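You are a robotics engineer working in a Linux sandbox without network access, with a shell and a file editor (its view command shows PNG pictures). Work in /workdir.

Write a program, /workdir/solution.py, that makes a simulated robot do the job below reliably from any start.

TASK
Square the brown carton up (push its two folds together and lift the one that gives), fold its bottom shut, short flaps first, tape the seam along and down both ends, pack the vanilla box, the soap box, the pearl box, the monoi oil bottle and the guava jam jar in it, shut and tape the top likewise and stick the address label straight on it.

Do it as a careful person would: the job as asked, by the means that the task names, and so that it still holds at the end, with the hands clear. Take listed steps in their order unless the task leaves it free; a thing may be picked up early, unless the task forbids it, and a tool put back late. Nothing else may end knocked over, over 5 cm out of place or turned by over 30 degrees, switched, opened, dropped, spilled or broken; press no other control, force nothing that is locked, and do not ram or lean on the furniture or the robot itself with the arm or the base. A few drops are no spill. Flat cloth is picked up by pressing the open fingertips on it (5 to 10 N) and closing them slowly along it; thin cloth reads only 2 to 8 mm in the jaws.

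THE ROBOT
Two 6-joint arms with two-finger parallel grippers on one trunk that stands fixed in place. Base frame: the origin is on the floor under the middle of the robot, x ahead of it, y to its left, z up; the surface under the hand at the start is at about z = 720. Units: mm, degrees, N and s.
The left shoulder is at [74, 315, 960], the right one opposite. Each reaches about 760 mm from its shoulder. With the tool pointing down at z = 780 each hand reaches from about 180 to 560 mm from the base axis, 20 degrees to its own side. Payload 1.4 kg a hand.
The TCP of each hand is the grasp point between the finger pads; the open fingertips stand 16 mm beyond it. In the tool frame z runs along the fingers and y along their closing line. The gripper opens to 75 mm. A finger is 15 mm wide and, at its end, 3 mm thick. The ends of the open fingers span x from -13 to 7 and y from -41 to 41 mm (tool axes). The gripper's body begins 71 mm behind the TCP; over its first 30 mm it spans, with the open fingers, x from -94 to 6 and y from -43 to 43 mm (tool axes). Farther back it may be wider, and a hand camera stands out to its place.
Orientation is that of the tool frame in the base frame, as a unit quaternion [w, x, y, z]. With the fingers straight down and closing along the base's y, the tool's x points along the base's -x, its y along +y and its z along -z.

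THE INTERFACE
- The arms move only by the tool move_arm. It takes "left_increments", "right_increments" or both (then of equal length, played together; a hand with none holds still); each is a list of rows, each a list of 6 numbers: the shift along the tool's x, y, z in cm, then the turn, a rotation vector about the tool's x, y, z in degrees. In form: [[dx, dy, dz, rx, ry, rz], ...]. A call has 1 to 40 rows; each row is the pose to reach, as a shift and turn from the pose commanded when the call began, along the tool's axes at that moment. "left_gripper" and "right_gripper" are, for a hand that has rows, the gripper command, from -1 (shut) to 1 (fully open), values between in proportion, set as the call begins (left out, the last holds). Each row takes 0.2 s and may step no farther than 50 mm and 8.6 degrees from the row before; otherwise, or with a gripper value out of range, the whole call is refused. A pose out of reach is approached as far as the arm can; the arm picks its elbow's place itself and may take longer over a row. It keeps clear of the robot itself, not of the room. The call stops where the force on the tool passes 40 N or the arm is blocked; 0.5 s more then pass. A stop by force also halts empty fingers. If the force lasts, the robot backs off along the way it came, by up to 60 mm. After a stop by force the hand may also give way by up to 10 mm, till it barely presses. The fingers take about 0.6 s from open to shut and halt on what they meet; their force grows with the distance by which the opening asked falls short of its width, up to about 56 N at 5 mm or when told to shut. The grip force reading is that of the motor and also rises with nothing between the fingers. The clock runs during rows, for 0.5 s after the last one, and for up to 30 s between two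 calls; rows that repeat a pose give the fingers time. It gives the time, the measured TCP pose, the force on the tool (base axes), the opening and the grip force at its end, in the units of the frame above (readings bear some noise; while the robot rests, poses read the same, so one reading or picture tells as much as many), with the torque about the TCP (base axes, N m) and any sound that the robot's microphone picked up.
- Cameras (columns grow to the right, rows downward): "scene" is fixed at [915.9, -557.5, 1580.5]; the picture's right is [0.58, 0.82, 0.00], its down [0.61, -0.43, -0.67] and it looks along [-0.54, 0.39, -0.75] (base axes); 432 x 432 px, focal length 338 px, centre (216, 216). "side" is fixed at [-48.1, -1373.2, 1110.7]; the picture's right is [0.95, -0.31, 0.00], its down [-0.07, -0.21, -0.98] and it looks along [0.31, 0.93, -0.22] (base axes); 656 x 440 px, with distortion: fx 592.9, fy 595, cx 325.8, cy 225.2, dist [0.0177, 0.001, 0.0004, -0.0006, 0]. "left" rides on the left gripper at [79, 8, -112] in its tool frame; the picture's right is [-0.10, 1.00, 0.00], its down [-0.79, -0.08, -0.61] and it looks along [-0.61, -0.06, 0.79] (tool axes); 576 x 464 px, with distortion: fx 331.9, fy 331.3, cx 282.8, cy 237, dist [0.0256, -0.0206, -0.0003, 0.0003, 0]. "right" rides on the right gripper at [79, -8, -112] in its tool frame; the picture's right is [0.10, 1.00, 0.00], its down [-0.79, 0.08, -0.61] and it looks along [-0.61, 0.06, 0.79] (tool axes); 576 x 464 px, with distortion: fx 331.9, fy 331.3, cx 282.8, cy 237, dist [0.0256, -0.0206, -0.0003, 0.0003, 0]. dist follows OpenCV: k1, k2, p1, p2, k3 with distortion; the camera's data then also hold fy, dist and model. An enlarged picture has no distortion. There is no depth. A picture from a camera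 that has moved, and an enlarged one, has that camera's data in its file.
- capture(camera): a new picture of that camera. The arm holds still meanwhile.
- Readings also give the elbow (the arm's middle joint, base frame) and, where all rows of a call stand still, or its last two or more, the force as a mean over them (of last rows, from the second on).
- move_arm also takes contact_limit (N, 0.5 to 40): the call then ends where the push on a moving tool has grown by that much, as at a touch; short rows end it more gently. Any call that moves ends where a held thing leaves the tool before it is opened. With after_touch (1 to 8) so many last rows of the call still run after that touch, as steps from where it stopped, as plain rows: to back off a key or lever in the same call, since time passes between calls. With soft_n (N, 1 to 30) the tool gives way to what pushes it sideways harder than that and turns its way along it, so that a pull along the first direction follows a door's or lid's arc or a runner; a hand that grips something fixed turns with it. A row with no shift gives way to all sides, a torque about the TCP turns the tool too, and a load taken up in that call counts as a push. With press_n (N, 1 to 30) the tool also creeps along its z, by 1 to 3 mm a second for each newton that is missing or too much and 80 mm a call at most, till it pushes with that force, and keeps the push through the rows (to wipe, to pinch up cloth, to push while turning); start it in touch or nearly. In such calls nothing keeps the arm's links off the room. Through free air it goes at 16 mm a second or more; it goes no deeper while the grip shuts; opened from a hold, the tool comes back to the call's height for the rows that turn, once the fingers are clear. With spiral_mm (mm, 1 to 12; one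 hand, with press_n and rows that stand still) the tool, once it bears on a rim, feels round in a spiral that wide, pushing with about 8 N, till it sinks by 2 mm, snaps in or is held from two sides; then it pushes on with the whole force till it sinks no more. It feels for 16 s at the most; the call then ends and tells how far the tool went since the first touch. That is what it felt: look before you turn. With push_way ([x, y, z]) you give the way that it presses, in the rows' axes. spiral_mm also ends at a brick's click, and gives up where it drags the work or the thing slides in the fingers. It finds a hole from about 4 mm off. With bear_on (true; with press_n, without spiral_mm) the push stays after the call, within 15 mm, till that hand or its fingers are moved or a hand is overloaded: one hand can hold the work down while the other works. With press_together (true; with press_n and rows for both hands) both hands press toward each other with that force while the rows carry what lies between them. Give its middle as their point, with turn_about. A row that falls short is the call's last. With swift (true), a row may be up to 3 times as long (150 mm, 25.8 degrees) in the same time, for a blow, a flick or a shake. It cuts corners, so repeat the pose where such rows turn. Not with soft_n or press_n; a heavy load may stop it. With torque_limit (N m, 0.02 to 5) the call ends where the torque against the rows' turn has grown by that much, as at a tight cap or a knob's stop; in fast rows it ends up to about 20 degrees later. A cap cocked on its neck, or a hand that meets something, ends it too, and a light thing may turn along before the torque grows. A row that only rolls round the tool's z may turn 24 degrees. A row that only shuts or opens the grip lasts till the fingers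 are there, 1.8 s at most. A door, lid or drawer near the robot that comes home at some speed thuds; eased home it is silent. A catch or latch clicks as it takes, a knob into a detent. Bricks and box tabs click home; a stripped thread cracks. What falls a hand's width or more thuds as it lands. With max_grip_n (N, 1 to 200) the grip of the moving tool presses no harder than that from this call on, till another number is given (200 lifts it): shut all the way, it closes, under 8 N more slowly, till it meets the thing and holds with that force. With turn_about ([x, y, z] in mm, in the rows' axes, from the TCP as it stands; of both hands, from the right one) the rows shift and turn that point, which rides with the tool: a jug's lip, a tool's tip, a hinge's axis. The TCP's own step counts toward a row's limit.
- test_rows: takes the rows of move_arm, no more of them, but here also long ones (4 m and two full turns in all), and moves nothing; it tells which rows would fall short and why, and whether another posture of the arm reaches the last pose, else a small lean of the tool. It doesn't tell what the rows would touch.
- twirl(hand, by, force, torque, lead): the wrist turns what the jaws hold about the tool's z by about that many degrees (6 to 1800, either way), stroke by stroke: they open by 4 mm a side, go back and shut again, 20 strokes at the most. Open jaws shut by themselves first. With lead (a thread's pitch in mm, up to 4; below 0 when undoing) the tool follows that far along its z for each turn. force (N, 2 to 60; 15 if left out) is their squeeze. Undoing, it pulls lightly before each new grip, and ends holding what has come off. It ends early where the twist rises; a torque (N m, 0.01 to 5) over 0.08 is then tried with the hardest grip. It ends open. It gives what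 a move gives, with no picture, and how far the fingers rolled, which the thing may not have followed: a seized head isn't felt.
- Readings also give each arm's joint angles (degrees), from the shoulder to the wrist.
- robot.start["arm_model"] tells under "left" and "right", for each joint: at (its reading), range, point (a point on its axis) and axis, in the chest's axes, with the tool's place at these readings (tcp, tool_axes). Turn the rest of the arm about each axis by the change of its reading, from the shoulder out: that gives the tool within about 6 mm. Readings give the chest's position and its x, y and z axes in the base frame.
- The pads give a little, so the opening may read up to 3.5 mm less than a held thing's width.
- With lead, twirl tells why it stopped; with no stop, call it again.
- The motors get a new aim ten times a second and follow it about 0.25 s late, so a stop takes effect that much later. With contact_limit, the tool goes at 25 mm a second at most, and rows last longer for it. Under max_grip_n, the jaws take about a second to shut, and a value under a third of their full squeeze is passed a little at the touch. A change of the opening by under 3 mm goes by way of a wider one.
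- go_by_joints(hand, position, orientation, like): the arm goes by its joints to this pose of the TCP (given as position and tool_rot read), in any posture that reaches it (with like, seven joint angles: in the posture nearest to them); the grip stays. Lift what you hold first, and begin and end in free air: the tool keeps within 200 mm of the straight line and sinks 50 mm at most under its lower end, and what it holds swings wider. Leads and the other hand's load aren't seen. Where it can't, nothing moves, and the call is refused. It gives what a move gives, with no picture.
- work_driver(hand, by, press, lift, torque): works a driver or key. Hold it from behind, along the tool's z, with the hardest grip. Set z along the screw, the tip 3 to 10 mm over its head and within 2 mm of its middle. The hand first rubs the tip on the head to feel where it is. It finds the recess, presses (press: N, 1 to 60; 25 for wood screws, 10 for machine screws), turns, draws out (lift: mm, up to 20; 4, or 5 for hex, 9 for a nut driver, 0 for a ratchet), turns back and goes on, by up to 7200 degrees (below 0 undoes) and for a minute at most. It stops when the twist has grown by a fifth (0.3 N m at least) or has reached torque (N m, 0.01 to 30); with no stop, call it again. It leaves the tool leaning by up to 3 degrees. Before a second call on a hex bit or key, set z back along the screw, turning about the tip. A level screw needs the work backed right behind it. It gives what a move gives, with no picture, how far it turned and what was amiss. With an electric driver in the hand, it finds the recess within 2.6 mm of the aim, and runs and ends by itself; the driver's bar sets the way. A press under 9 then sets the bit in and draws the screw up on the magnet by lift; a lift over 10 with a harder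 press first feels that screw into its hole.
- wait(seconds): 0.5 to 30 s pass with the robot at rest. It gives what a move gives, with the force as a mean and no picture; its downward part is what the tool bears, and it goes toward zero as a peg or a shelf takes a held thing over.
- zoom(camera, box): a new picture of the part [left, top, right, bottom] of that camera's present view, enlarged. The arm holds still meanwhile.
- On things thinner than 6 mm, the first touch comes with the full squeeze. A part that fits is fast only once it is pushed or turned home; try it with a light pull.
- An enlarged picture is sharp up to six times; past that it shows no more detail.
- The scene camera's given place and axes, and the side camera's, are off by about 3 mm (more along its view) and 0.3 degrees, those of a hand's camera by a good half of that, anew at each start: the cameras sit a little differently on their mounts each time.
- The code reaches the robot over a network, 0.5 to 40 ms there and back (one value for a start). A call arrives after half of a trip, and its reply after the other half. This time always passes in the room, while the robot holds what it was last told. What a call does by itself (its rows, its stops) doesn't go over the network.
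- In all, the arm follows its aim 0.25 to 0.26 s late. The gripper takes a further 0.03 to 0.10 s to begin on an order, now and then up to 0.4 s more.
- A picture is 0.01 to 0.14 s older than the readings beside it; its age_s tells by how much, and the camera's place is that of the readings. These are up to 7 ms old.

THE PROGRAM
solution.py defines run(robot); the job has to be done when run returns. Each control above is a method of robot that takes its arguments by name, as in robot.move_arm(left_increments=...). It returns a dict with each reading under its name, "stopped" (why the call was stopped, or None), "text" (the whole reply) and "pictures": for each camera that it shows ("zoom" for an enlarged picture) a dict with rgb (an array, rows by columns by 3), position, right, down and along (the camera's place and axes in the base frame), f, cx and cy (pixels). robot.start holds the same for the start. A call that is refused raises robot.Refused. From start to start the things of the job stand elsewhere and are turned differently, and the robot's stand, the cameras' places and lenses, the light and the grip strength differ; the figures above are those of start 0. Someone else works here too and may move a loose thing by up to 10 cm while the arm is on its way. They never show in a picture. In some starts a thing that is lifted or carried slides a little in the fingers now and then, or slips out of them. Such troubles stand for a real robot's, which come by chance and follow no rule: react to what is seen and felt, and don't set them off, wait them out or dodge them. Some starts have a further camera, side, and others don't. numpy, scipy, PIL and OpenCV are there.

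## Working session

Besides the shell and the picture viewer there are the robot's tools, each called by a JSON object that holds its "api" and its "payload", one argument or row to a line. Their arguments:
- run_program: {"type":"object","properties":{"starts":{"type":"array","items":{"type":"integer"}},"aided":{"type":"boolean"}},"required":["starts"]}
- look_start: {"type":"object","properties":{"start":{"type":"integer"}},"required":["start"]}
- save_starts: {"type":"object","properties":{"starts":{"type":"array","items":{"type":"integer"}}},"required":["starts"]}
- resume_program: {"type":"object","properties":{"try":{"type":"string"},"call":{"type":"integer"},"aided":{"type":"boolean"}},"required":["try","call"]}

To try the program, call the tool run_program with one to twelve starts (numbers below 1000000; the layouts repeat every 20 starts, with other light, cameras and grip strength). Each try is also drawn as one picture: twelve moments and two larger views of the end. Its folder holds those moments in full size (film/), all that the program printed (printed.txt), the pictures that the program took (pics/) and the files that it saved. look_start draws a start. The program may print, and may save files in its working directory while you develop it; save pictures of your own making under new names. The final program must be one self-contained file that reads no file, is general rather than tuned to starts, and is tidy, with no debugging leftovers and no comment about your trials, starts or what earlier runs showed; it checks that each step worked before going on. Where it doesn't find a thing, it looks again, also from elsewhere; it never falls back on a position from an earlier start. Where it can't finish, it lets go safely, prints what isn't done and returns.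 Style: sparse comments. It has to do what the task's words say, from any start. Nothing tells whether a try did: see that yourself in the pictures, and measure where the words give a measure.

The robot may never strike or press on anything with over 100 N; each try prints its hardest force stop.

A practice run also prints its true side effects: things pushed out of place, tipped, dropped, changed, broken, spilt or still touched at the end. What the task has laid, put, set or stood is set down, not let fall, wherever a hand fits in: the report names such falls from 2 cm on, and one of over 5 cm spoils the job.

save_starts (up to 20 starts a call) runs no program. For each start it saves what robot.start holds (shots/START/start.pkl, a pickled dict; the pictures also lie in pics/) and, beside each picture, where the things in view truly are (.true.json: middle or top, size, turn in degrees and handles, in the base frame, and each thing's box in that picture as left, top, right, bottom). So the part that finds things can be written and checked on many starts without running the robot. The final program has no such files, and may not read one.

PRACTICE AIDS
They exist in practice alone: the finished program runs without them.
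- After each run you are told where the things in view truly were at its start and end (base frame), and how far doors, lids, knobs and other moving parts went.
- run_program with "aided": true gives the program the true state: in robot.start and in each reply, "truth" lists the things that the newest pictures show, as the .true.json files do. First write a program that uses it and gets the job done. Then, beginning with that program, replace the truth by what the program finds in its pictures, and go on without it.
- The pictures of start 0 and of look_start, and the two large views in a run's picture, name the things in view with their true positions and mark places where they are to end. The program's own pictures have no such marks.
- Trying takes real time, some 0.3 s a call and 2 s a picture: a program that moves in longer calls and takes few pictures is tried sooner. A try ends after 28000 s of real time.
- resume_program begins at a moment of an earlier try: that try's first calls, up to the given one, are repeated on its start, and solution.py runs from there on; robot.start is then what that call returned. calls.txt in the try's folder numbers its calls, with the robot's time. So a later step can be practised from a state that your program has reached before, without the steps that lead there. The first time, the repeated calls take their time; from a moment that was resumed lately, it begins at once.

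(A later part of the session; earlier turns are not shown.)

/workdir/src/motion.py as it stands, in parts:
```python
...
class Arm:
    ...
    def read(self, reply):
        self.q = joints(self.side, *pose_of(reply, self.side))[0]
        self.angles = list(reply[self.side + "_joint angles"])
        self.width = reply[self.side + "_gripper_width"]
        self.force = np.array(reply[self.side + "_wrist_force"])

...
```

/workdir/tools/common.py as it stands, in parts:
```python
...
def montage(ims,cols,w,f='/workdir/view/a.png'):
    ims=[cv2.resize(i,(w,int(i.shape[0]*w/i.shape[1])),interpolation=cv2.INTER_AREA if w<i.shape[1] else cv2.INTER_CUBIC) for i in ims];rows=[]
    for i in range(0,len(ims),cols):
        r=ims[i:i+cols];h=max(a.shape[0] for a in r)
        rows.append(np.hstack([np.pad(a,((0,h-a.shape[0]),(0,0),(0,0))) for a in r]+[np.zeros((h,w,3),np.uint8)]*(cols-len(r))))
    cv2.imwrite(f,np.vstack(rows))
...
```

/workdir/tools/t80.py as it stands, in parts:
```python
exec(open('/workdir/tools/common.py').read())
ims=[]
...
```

View /workdir/view/b.png

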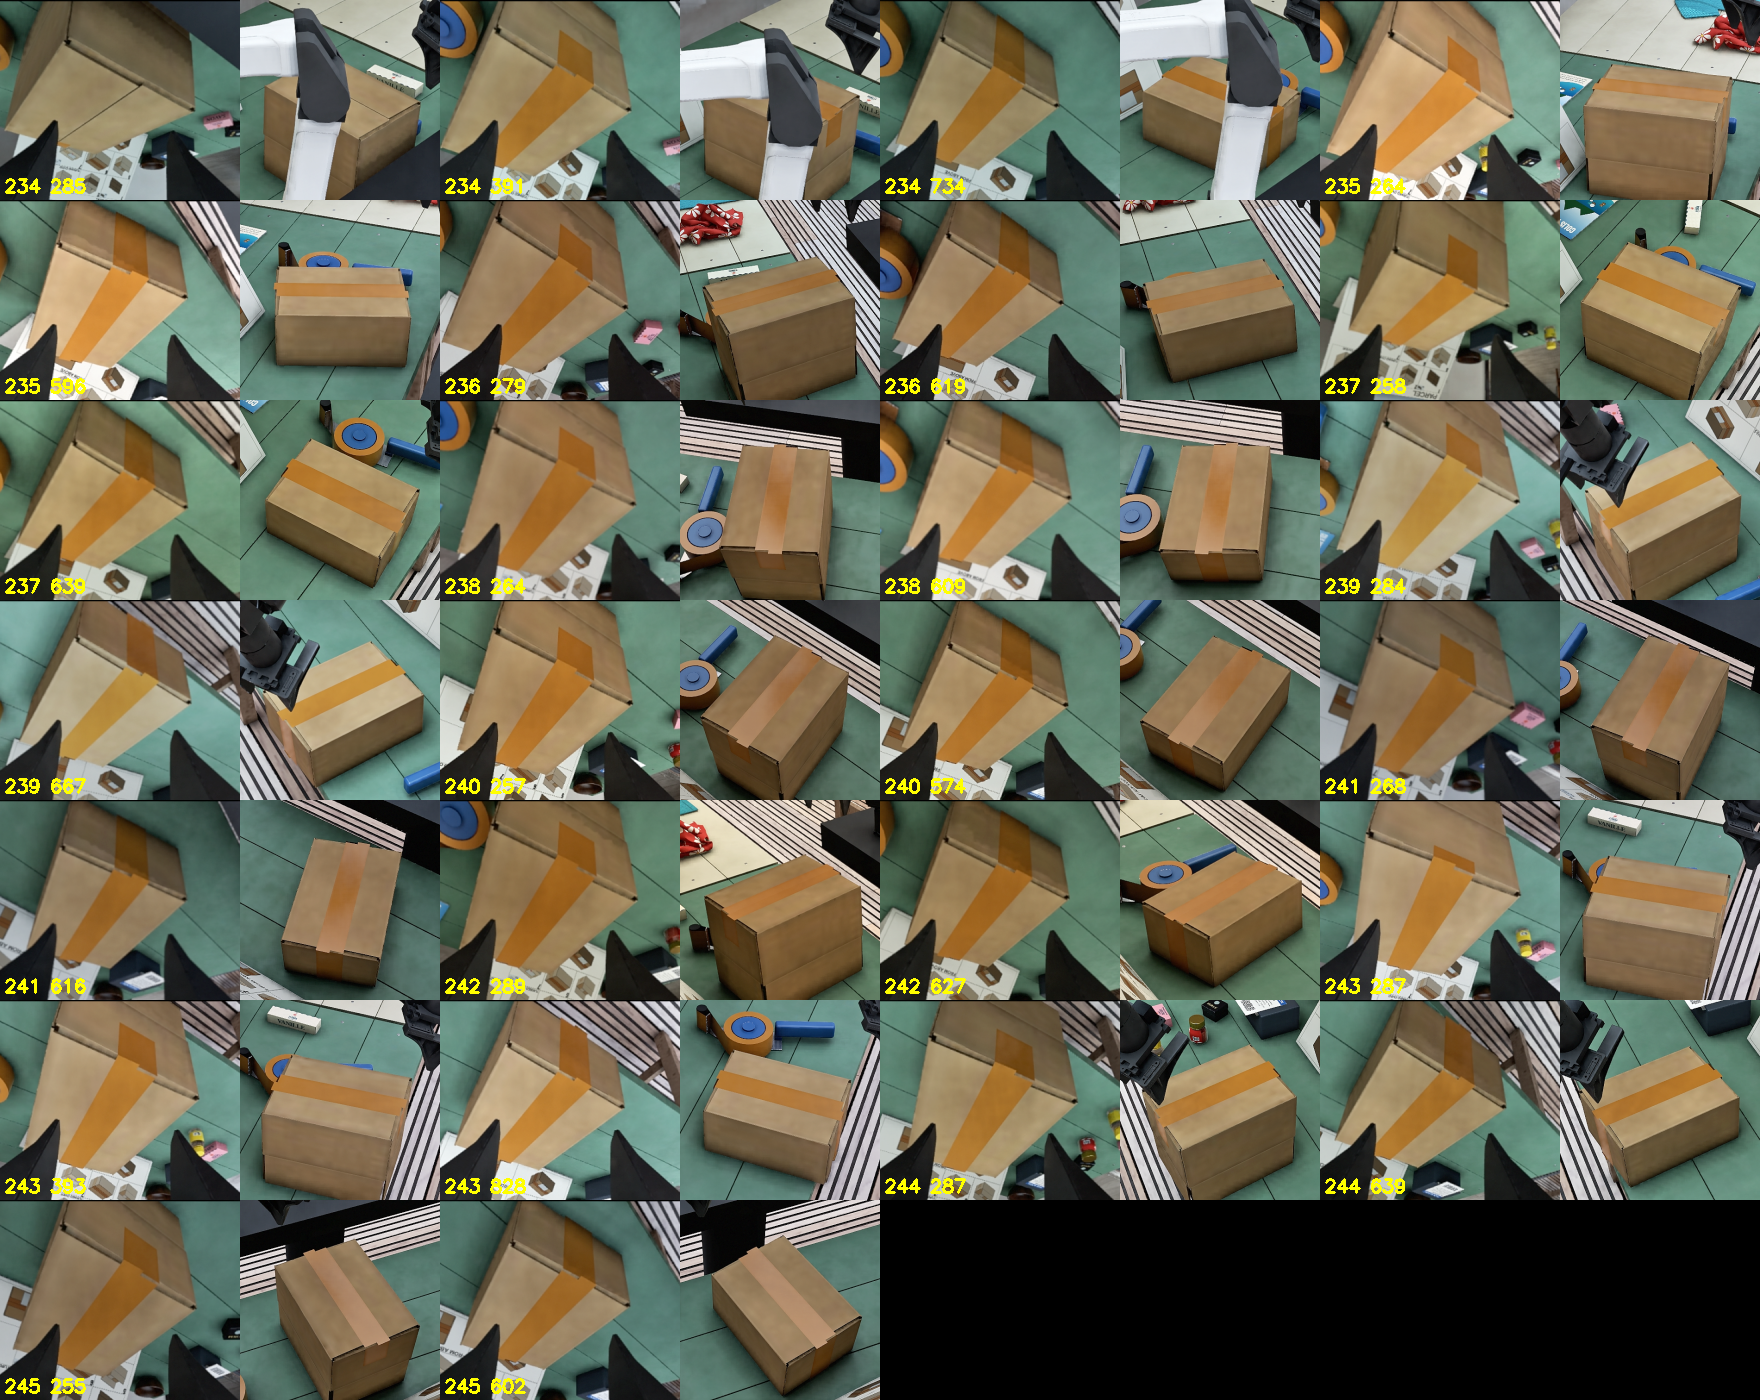

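View /workdir/view/a.png

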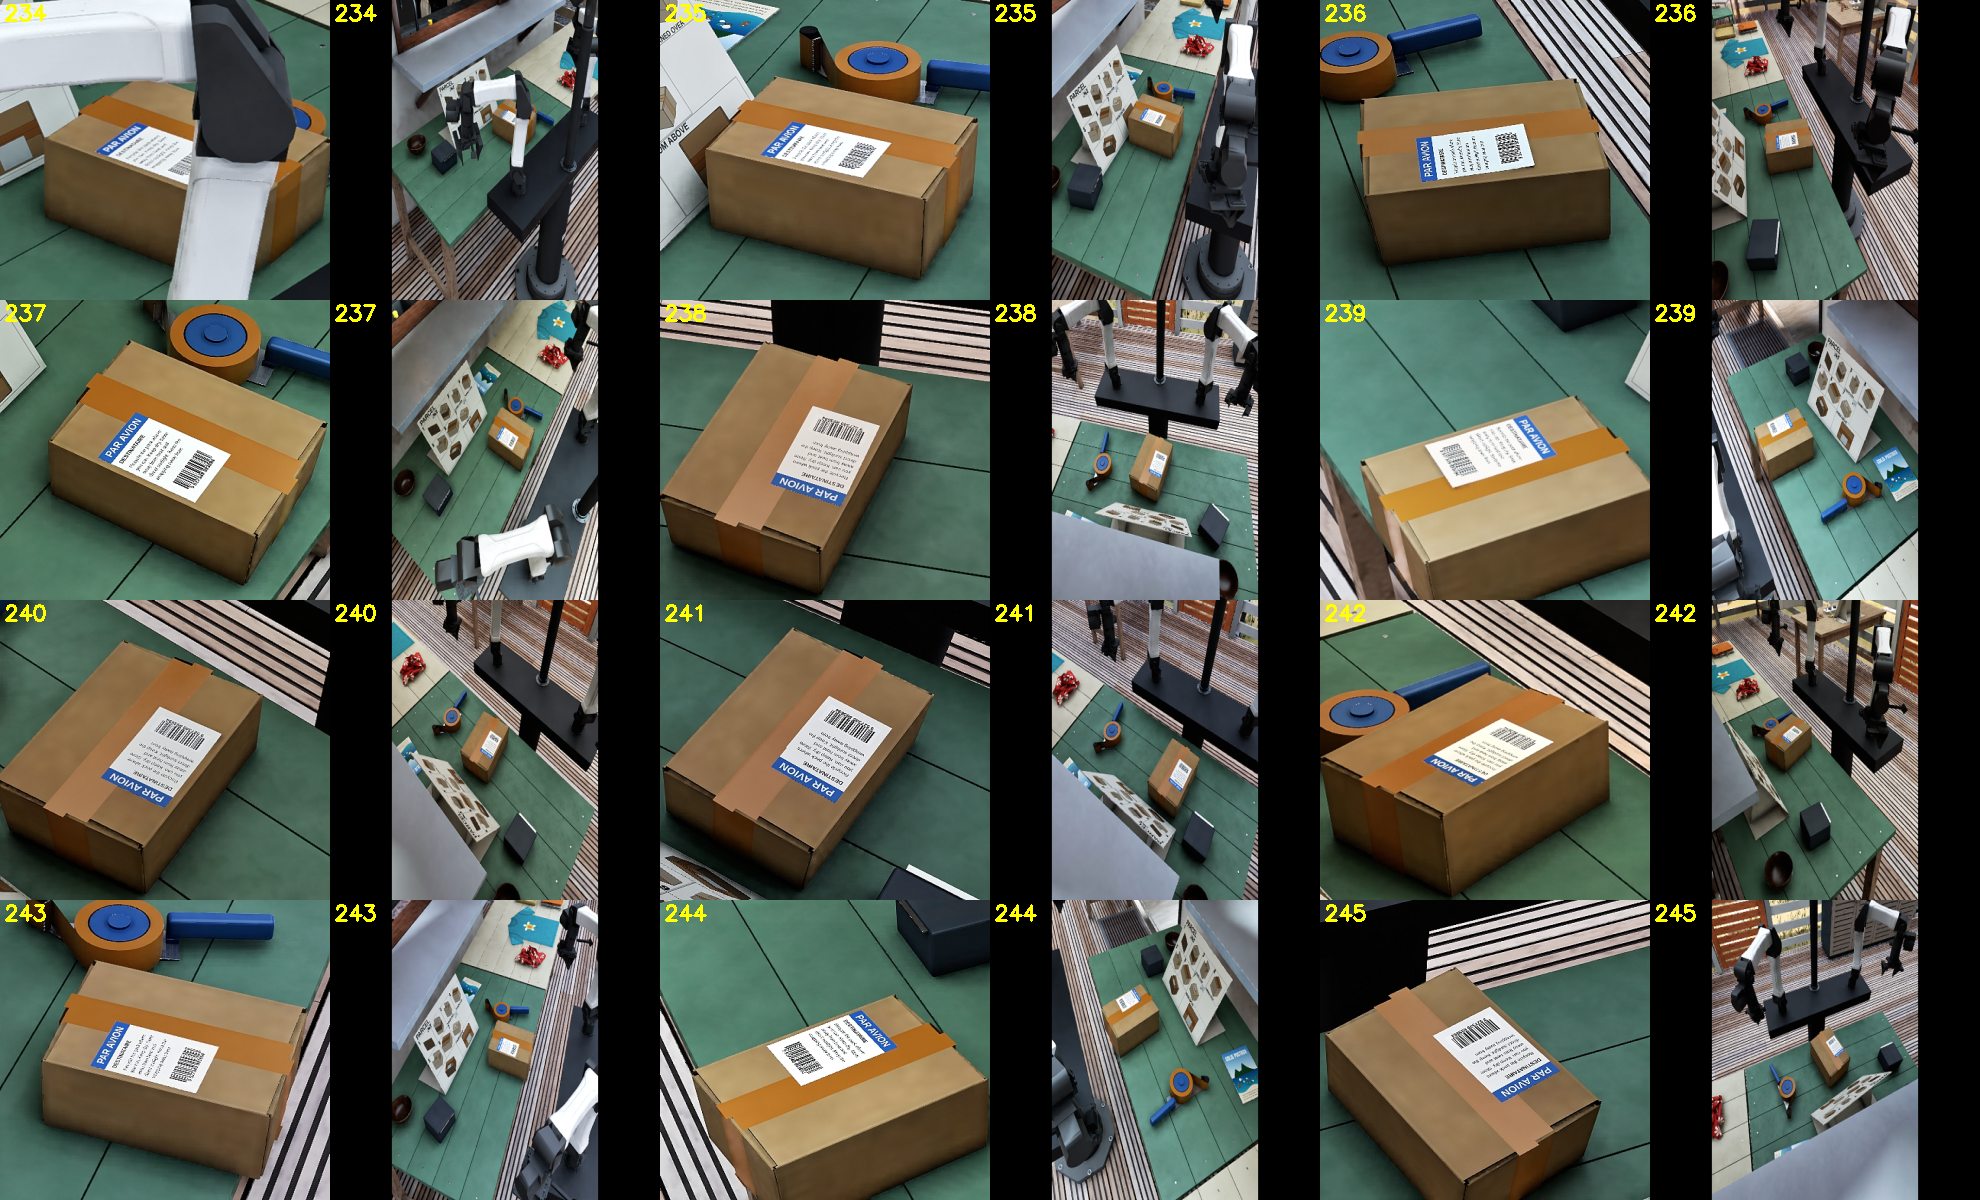

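```bash
cd /workdir && cat > tools/t81.py <<'EOF'
exec(open('/workdir/tools/common.py').read())
ims=[]
for run,lo,hi in (('234',110,395),('243',215,400)):
    for f in sorted(glob.glob('/workdir/runs/085_start%s/pics/*.png'%run)):
        n=int(f.split('/')[-1][:3])
        if lo<=n<=hi and ('zoom' in f or n==285):
            im=cv2.resize(cv2.imread(f),(240,220),interpolation=cv2.INTER_AREA);cv2.putText(im,'%s %d'%(run,n),(4,20),0,.6,(0,255,255),2);ims.append(im)
montage(ims,8,240)
EOF
python3 tools/t81.py; grep -v "move_arm$\|zoom$\|capture$\|wait$" runs/085_start243/calls.txt | head
```

```text
108 182.1 s go_by_joints
136 244.5 s go_by_joints
223 368.8 s go_by_joints
```

View /workdir/view/a.png

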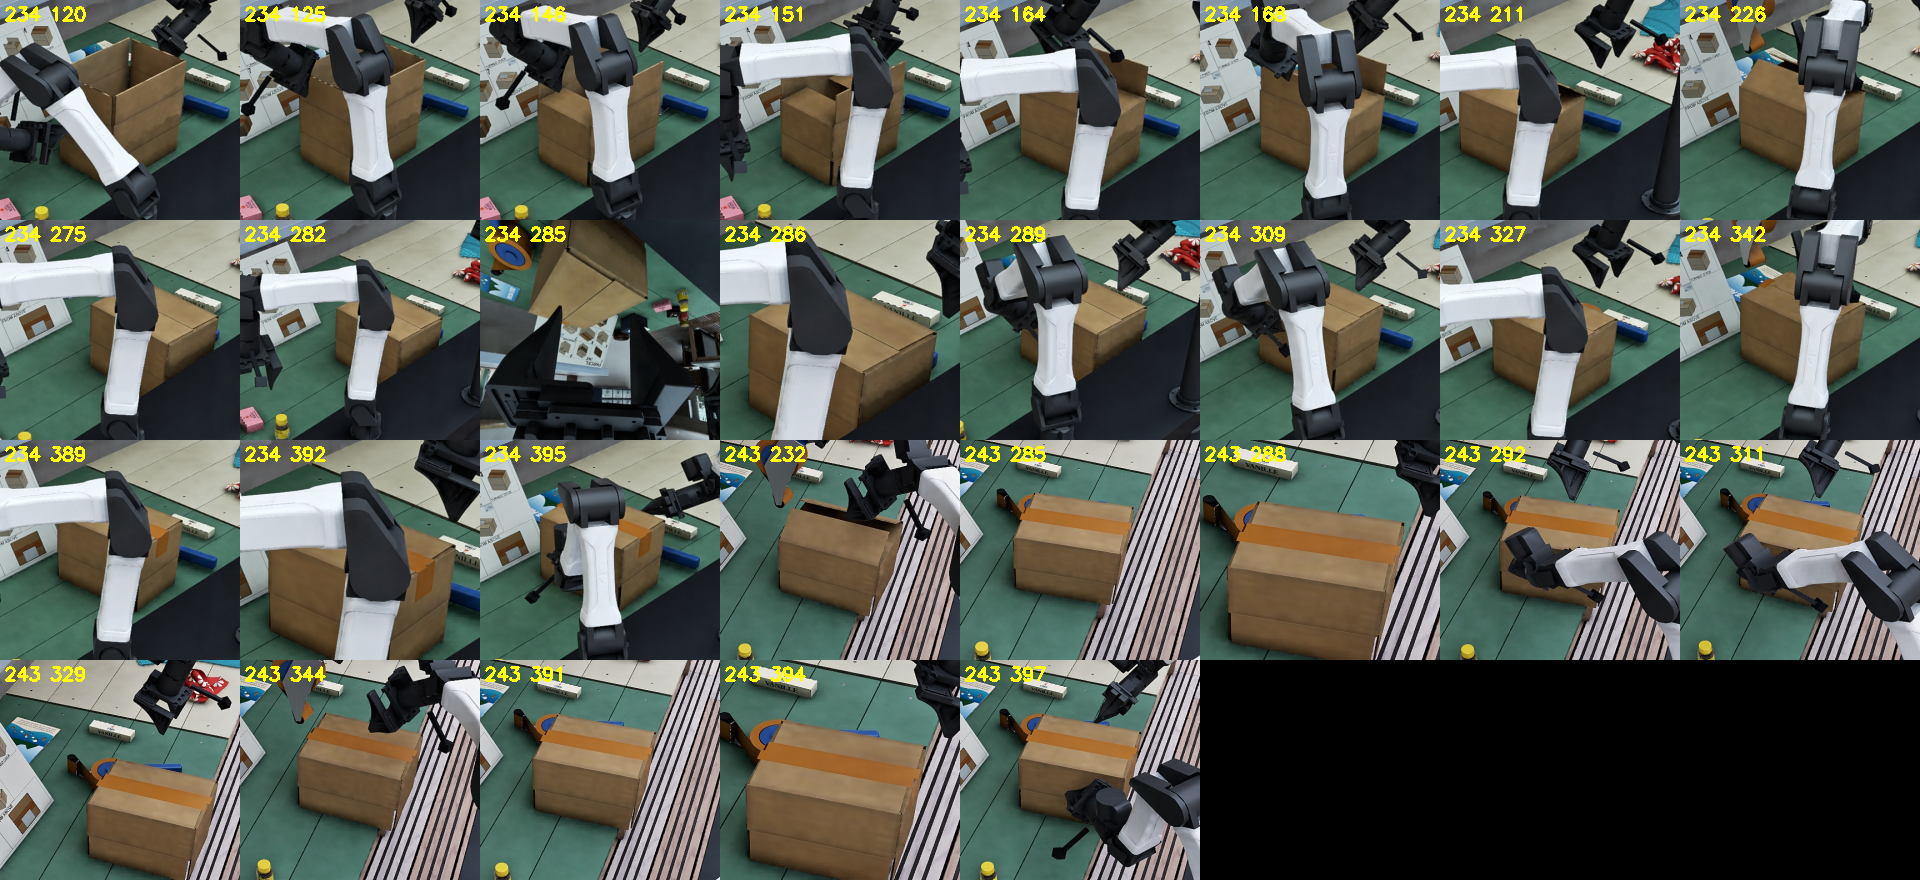

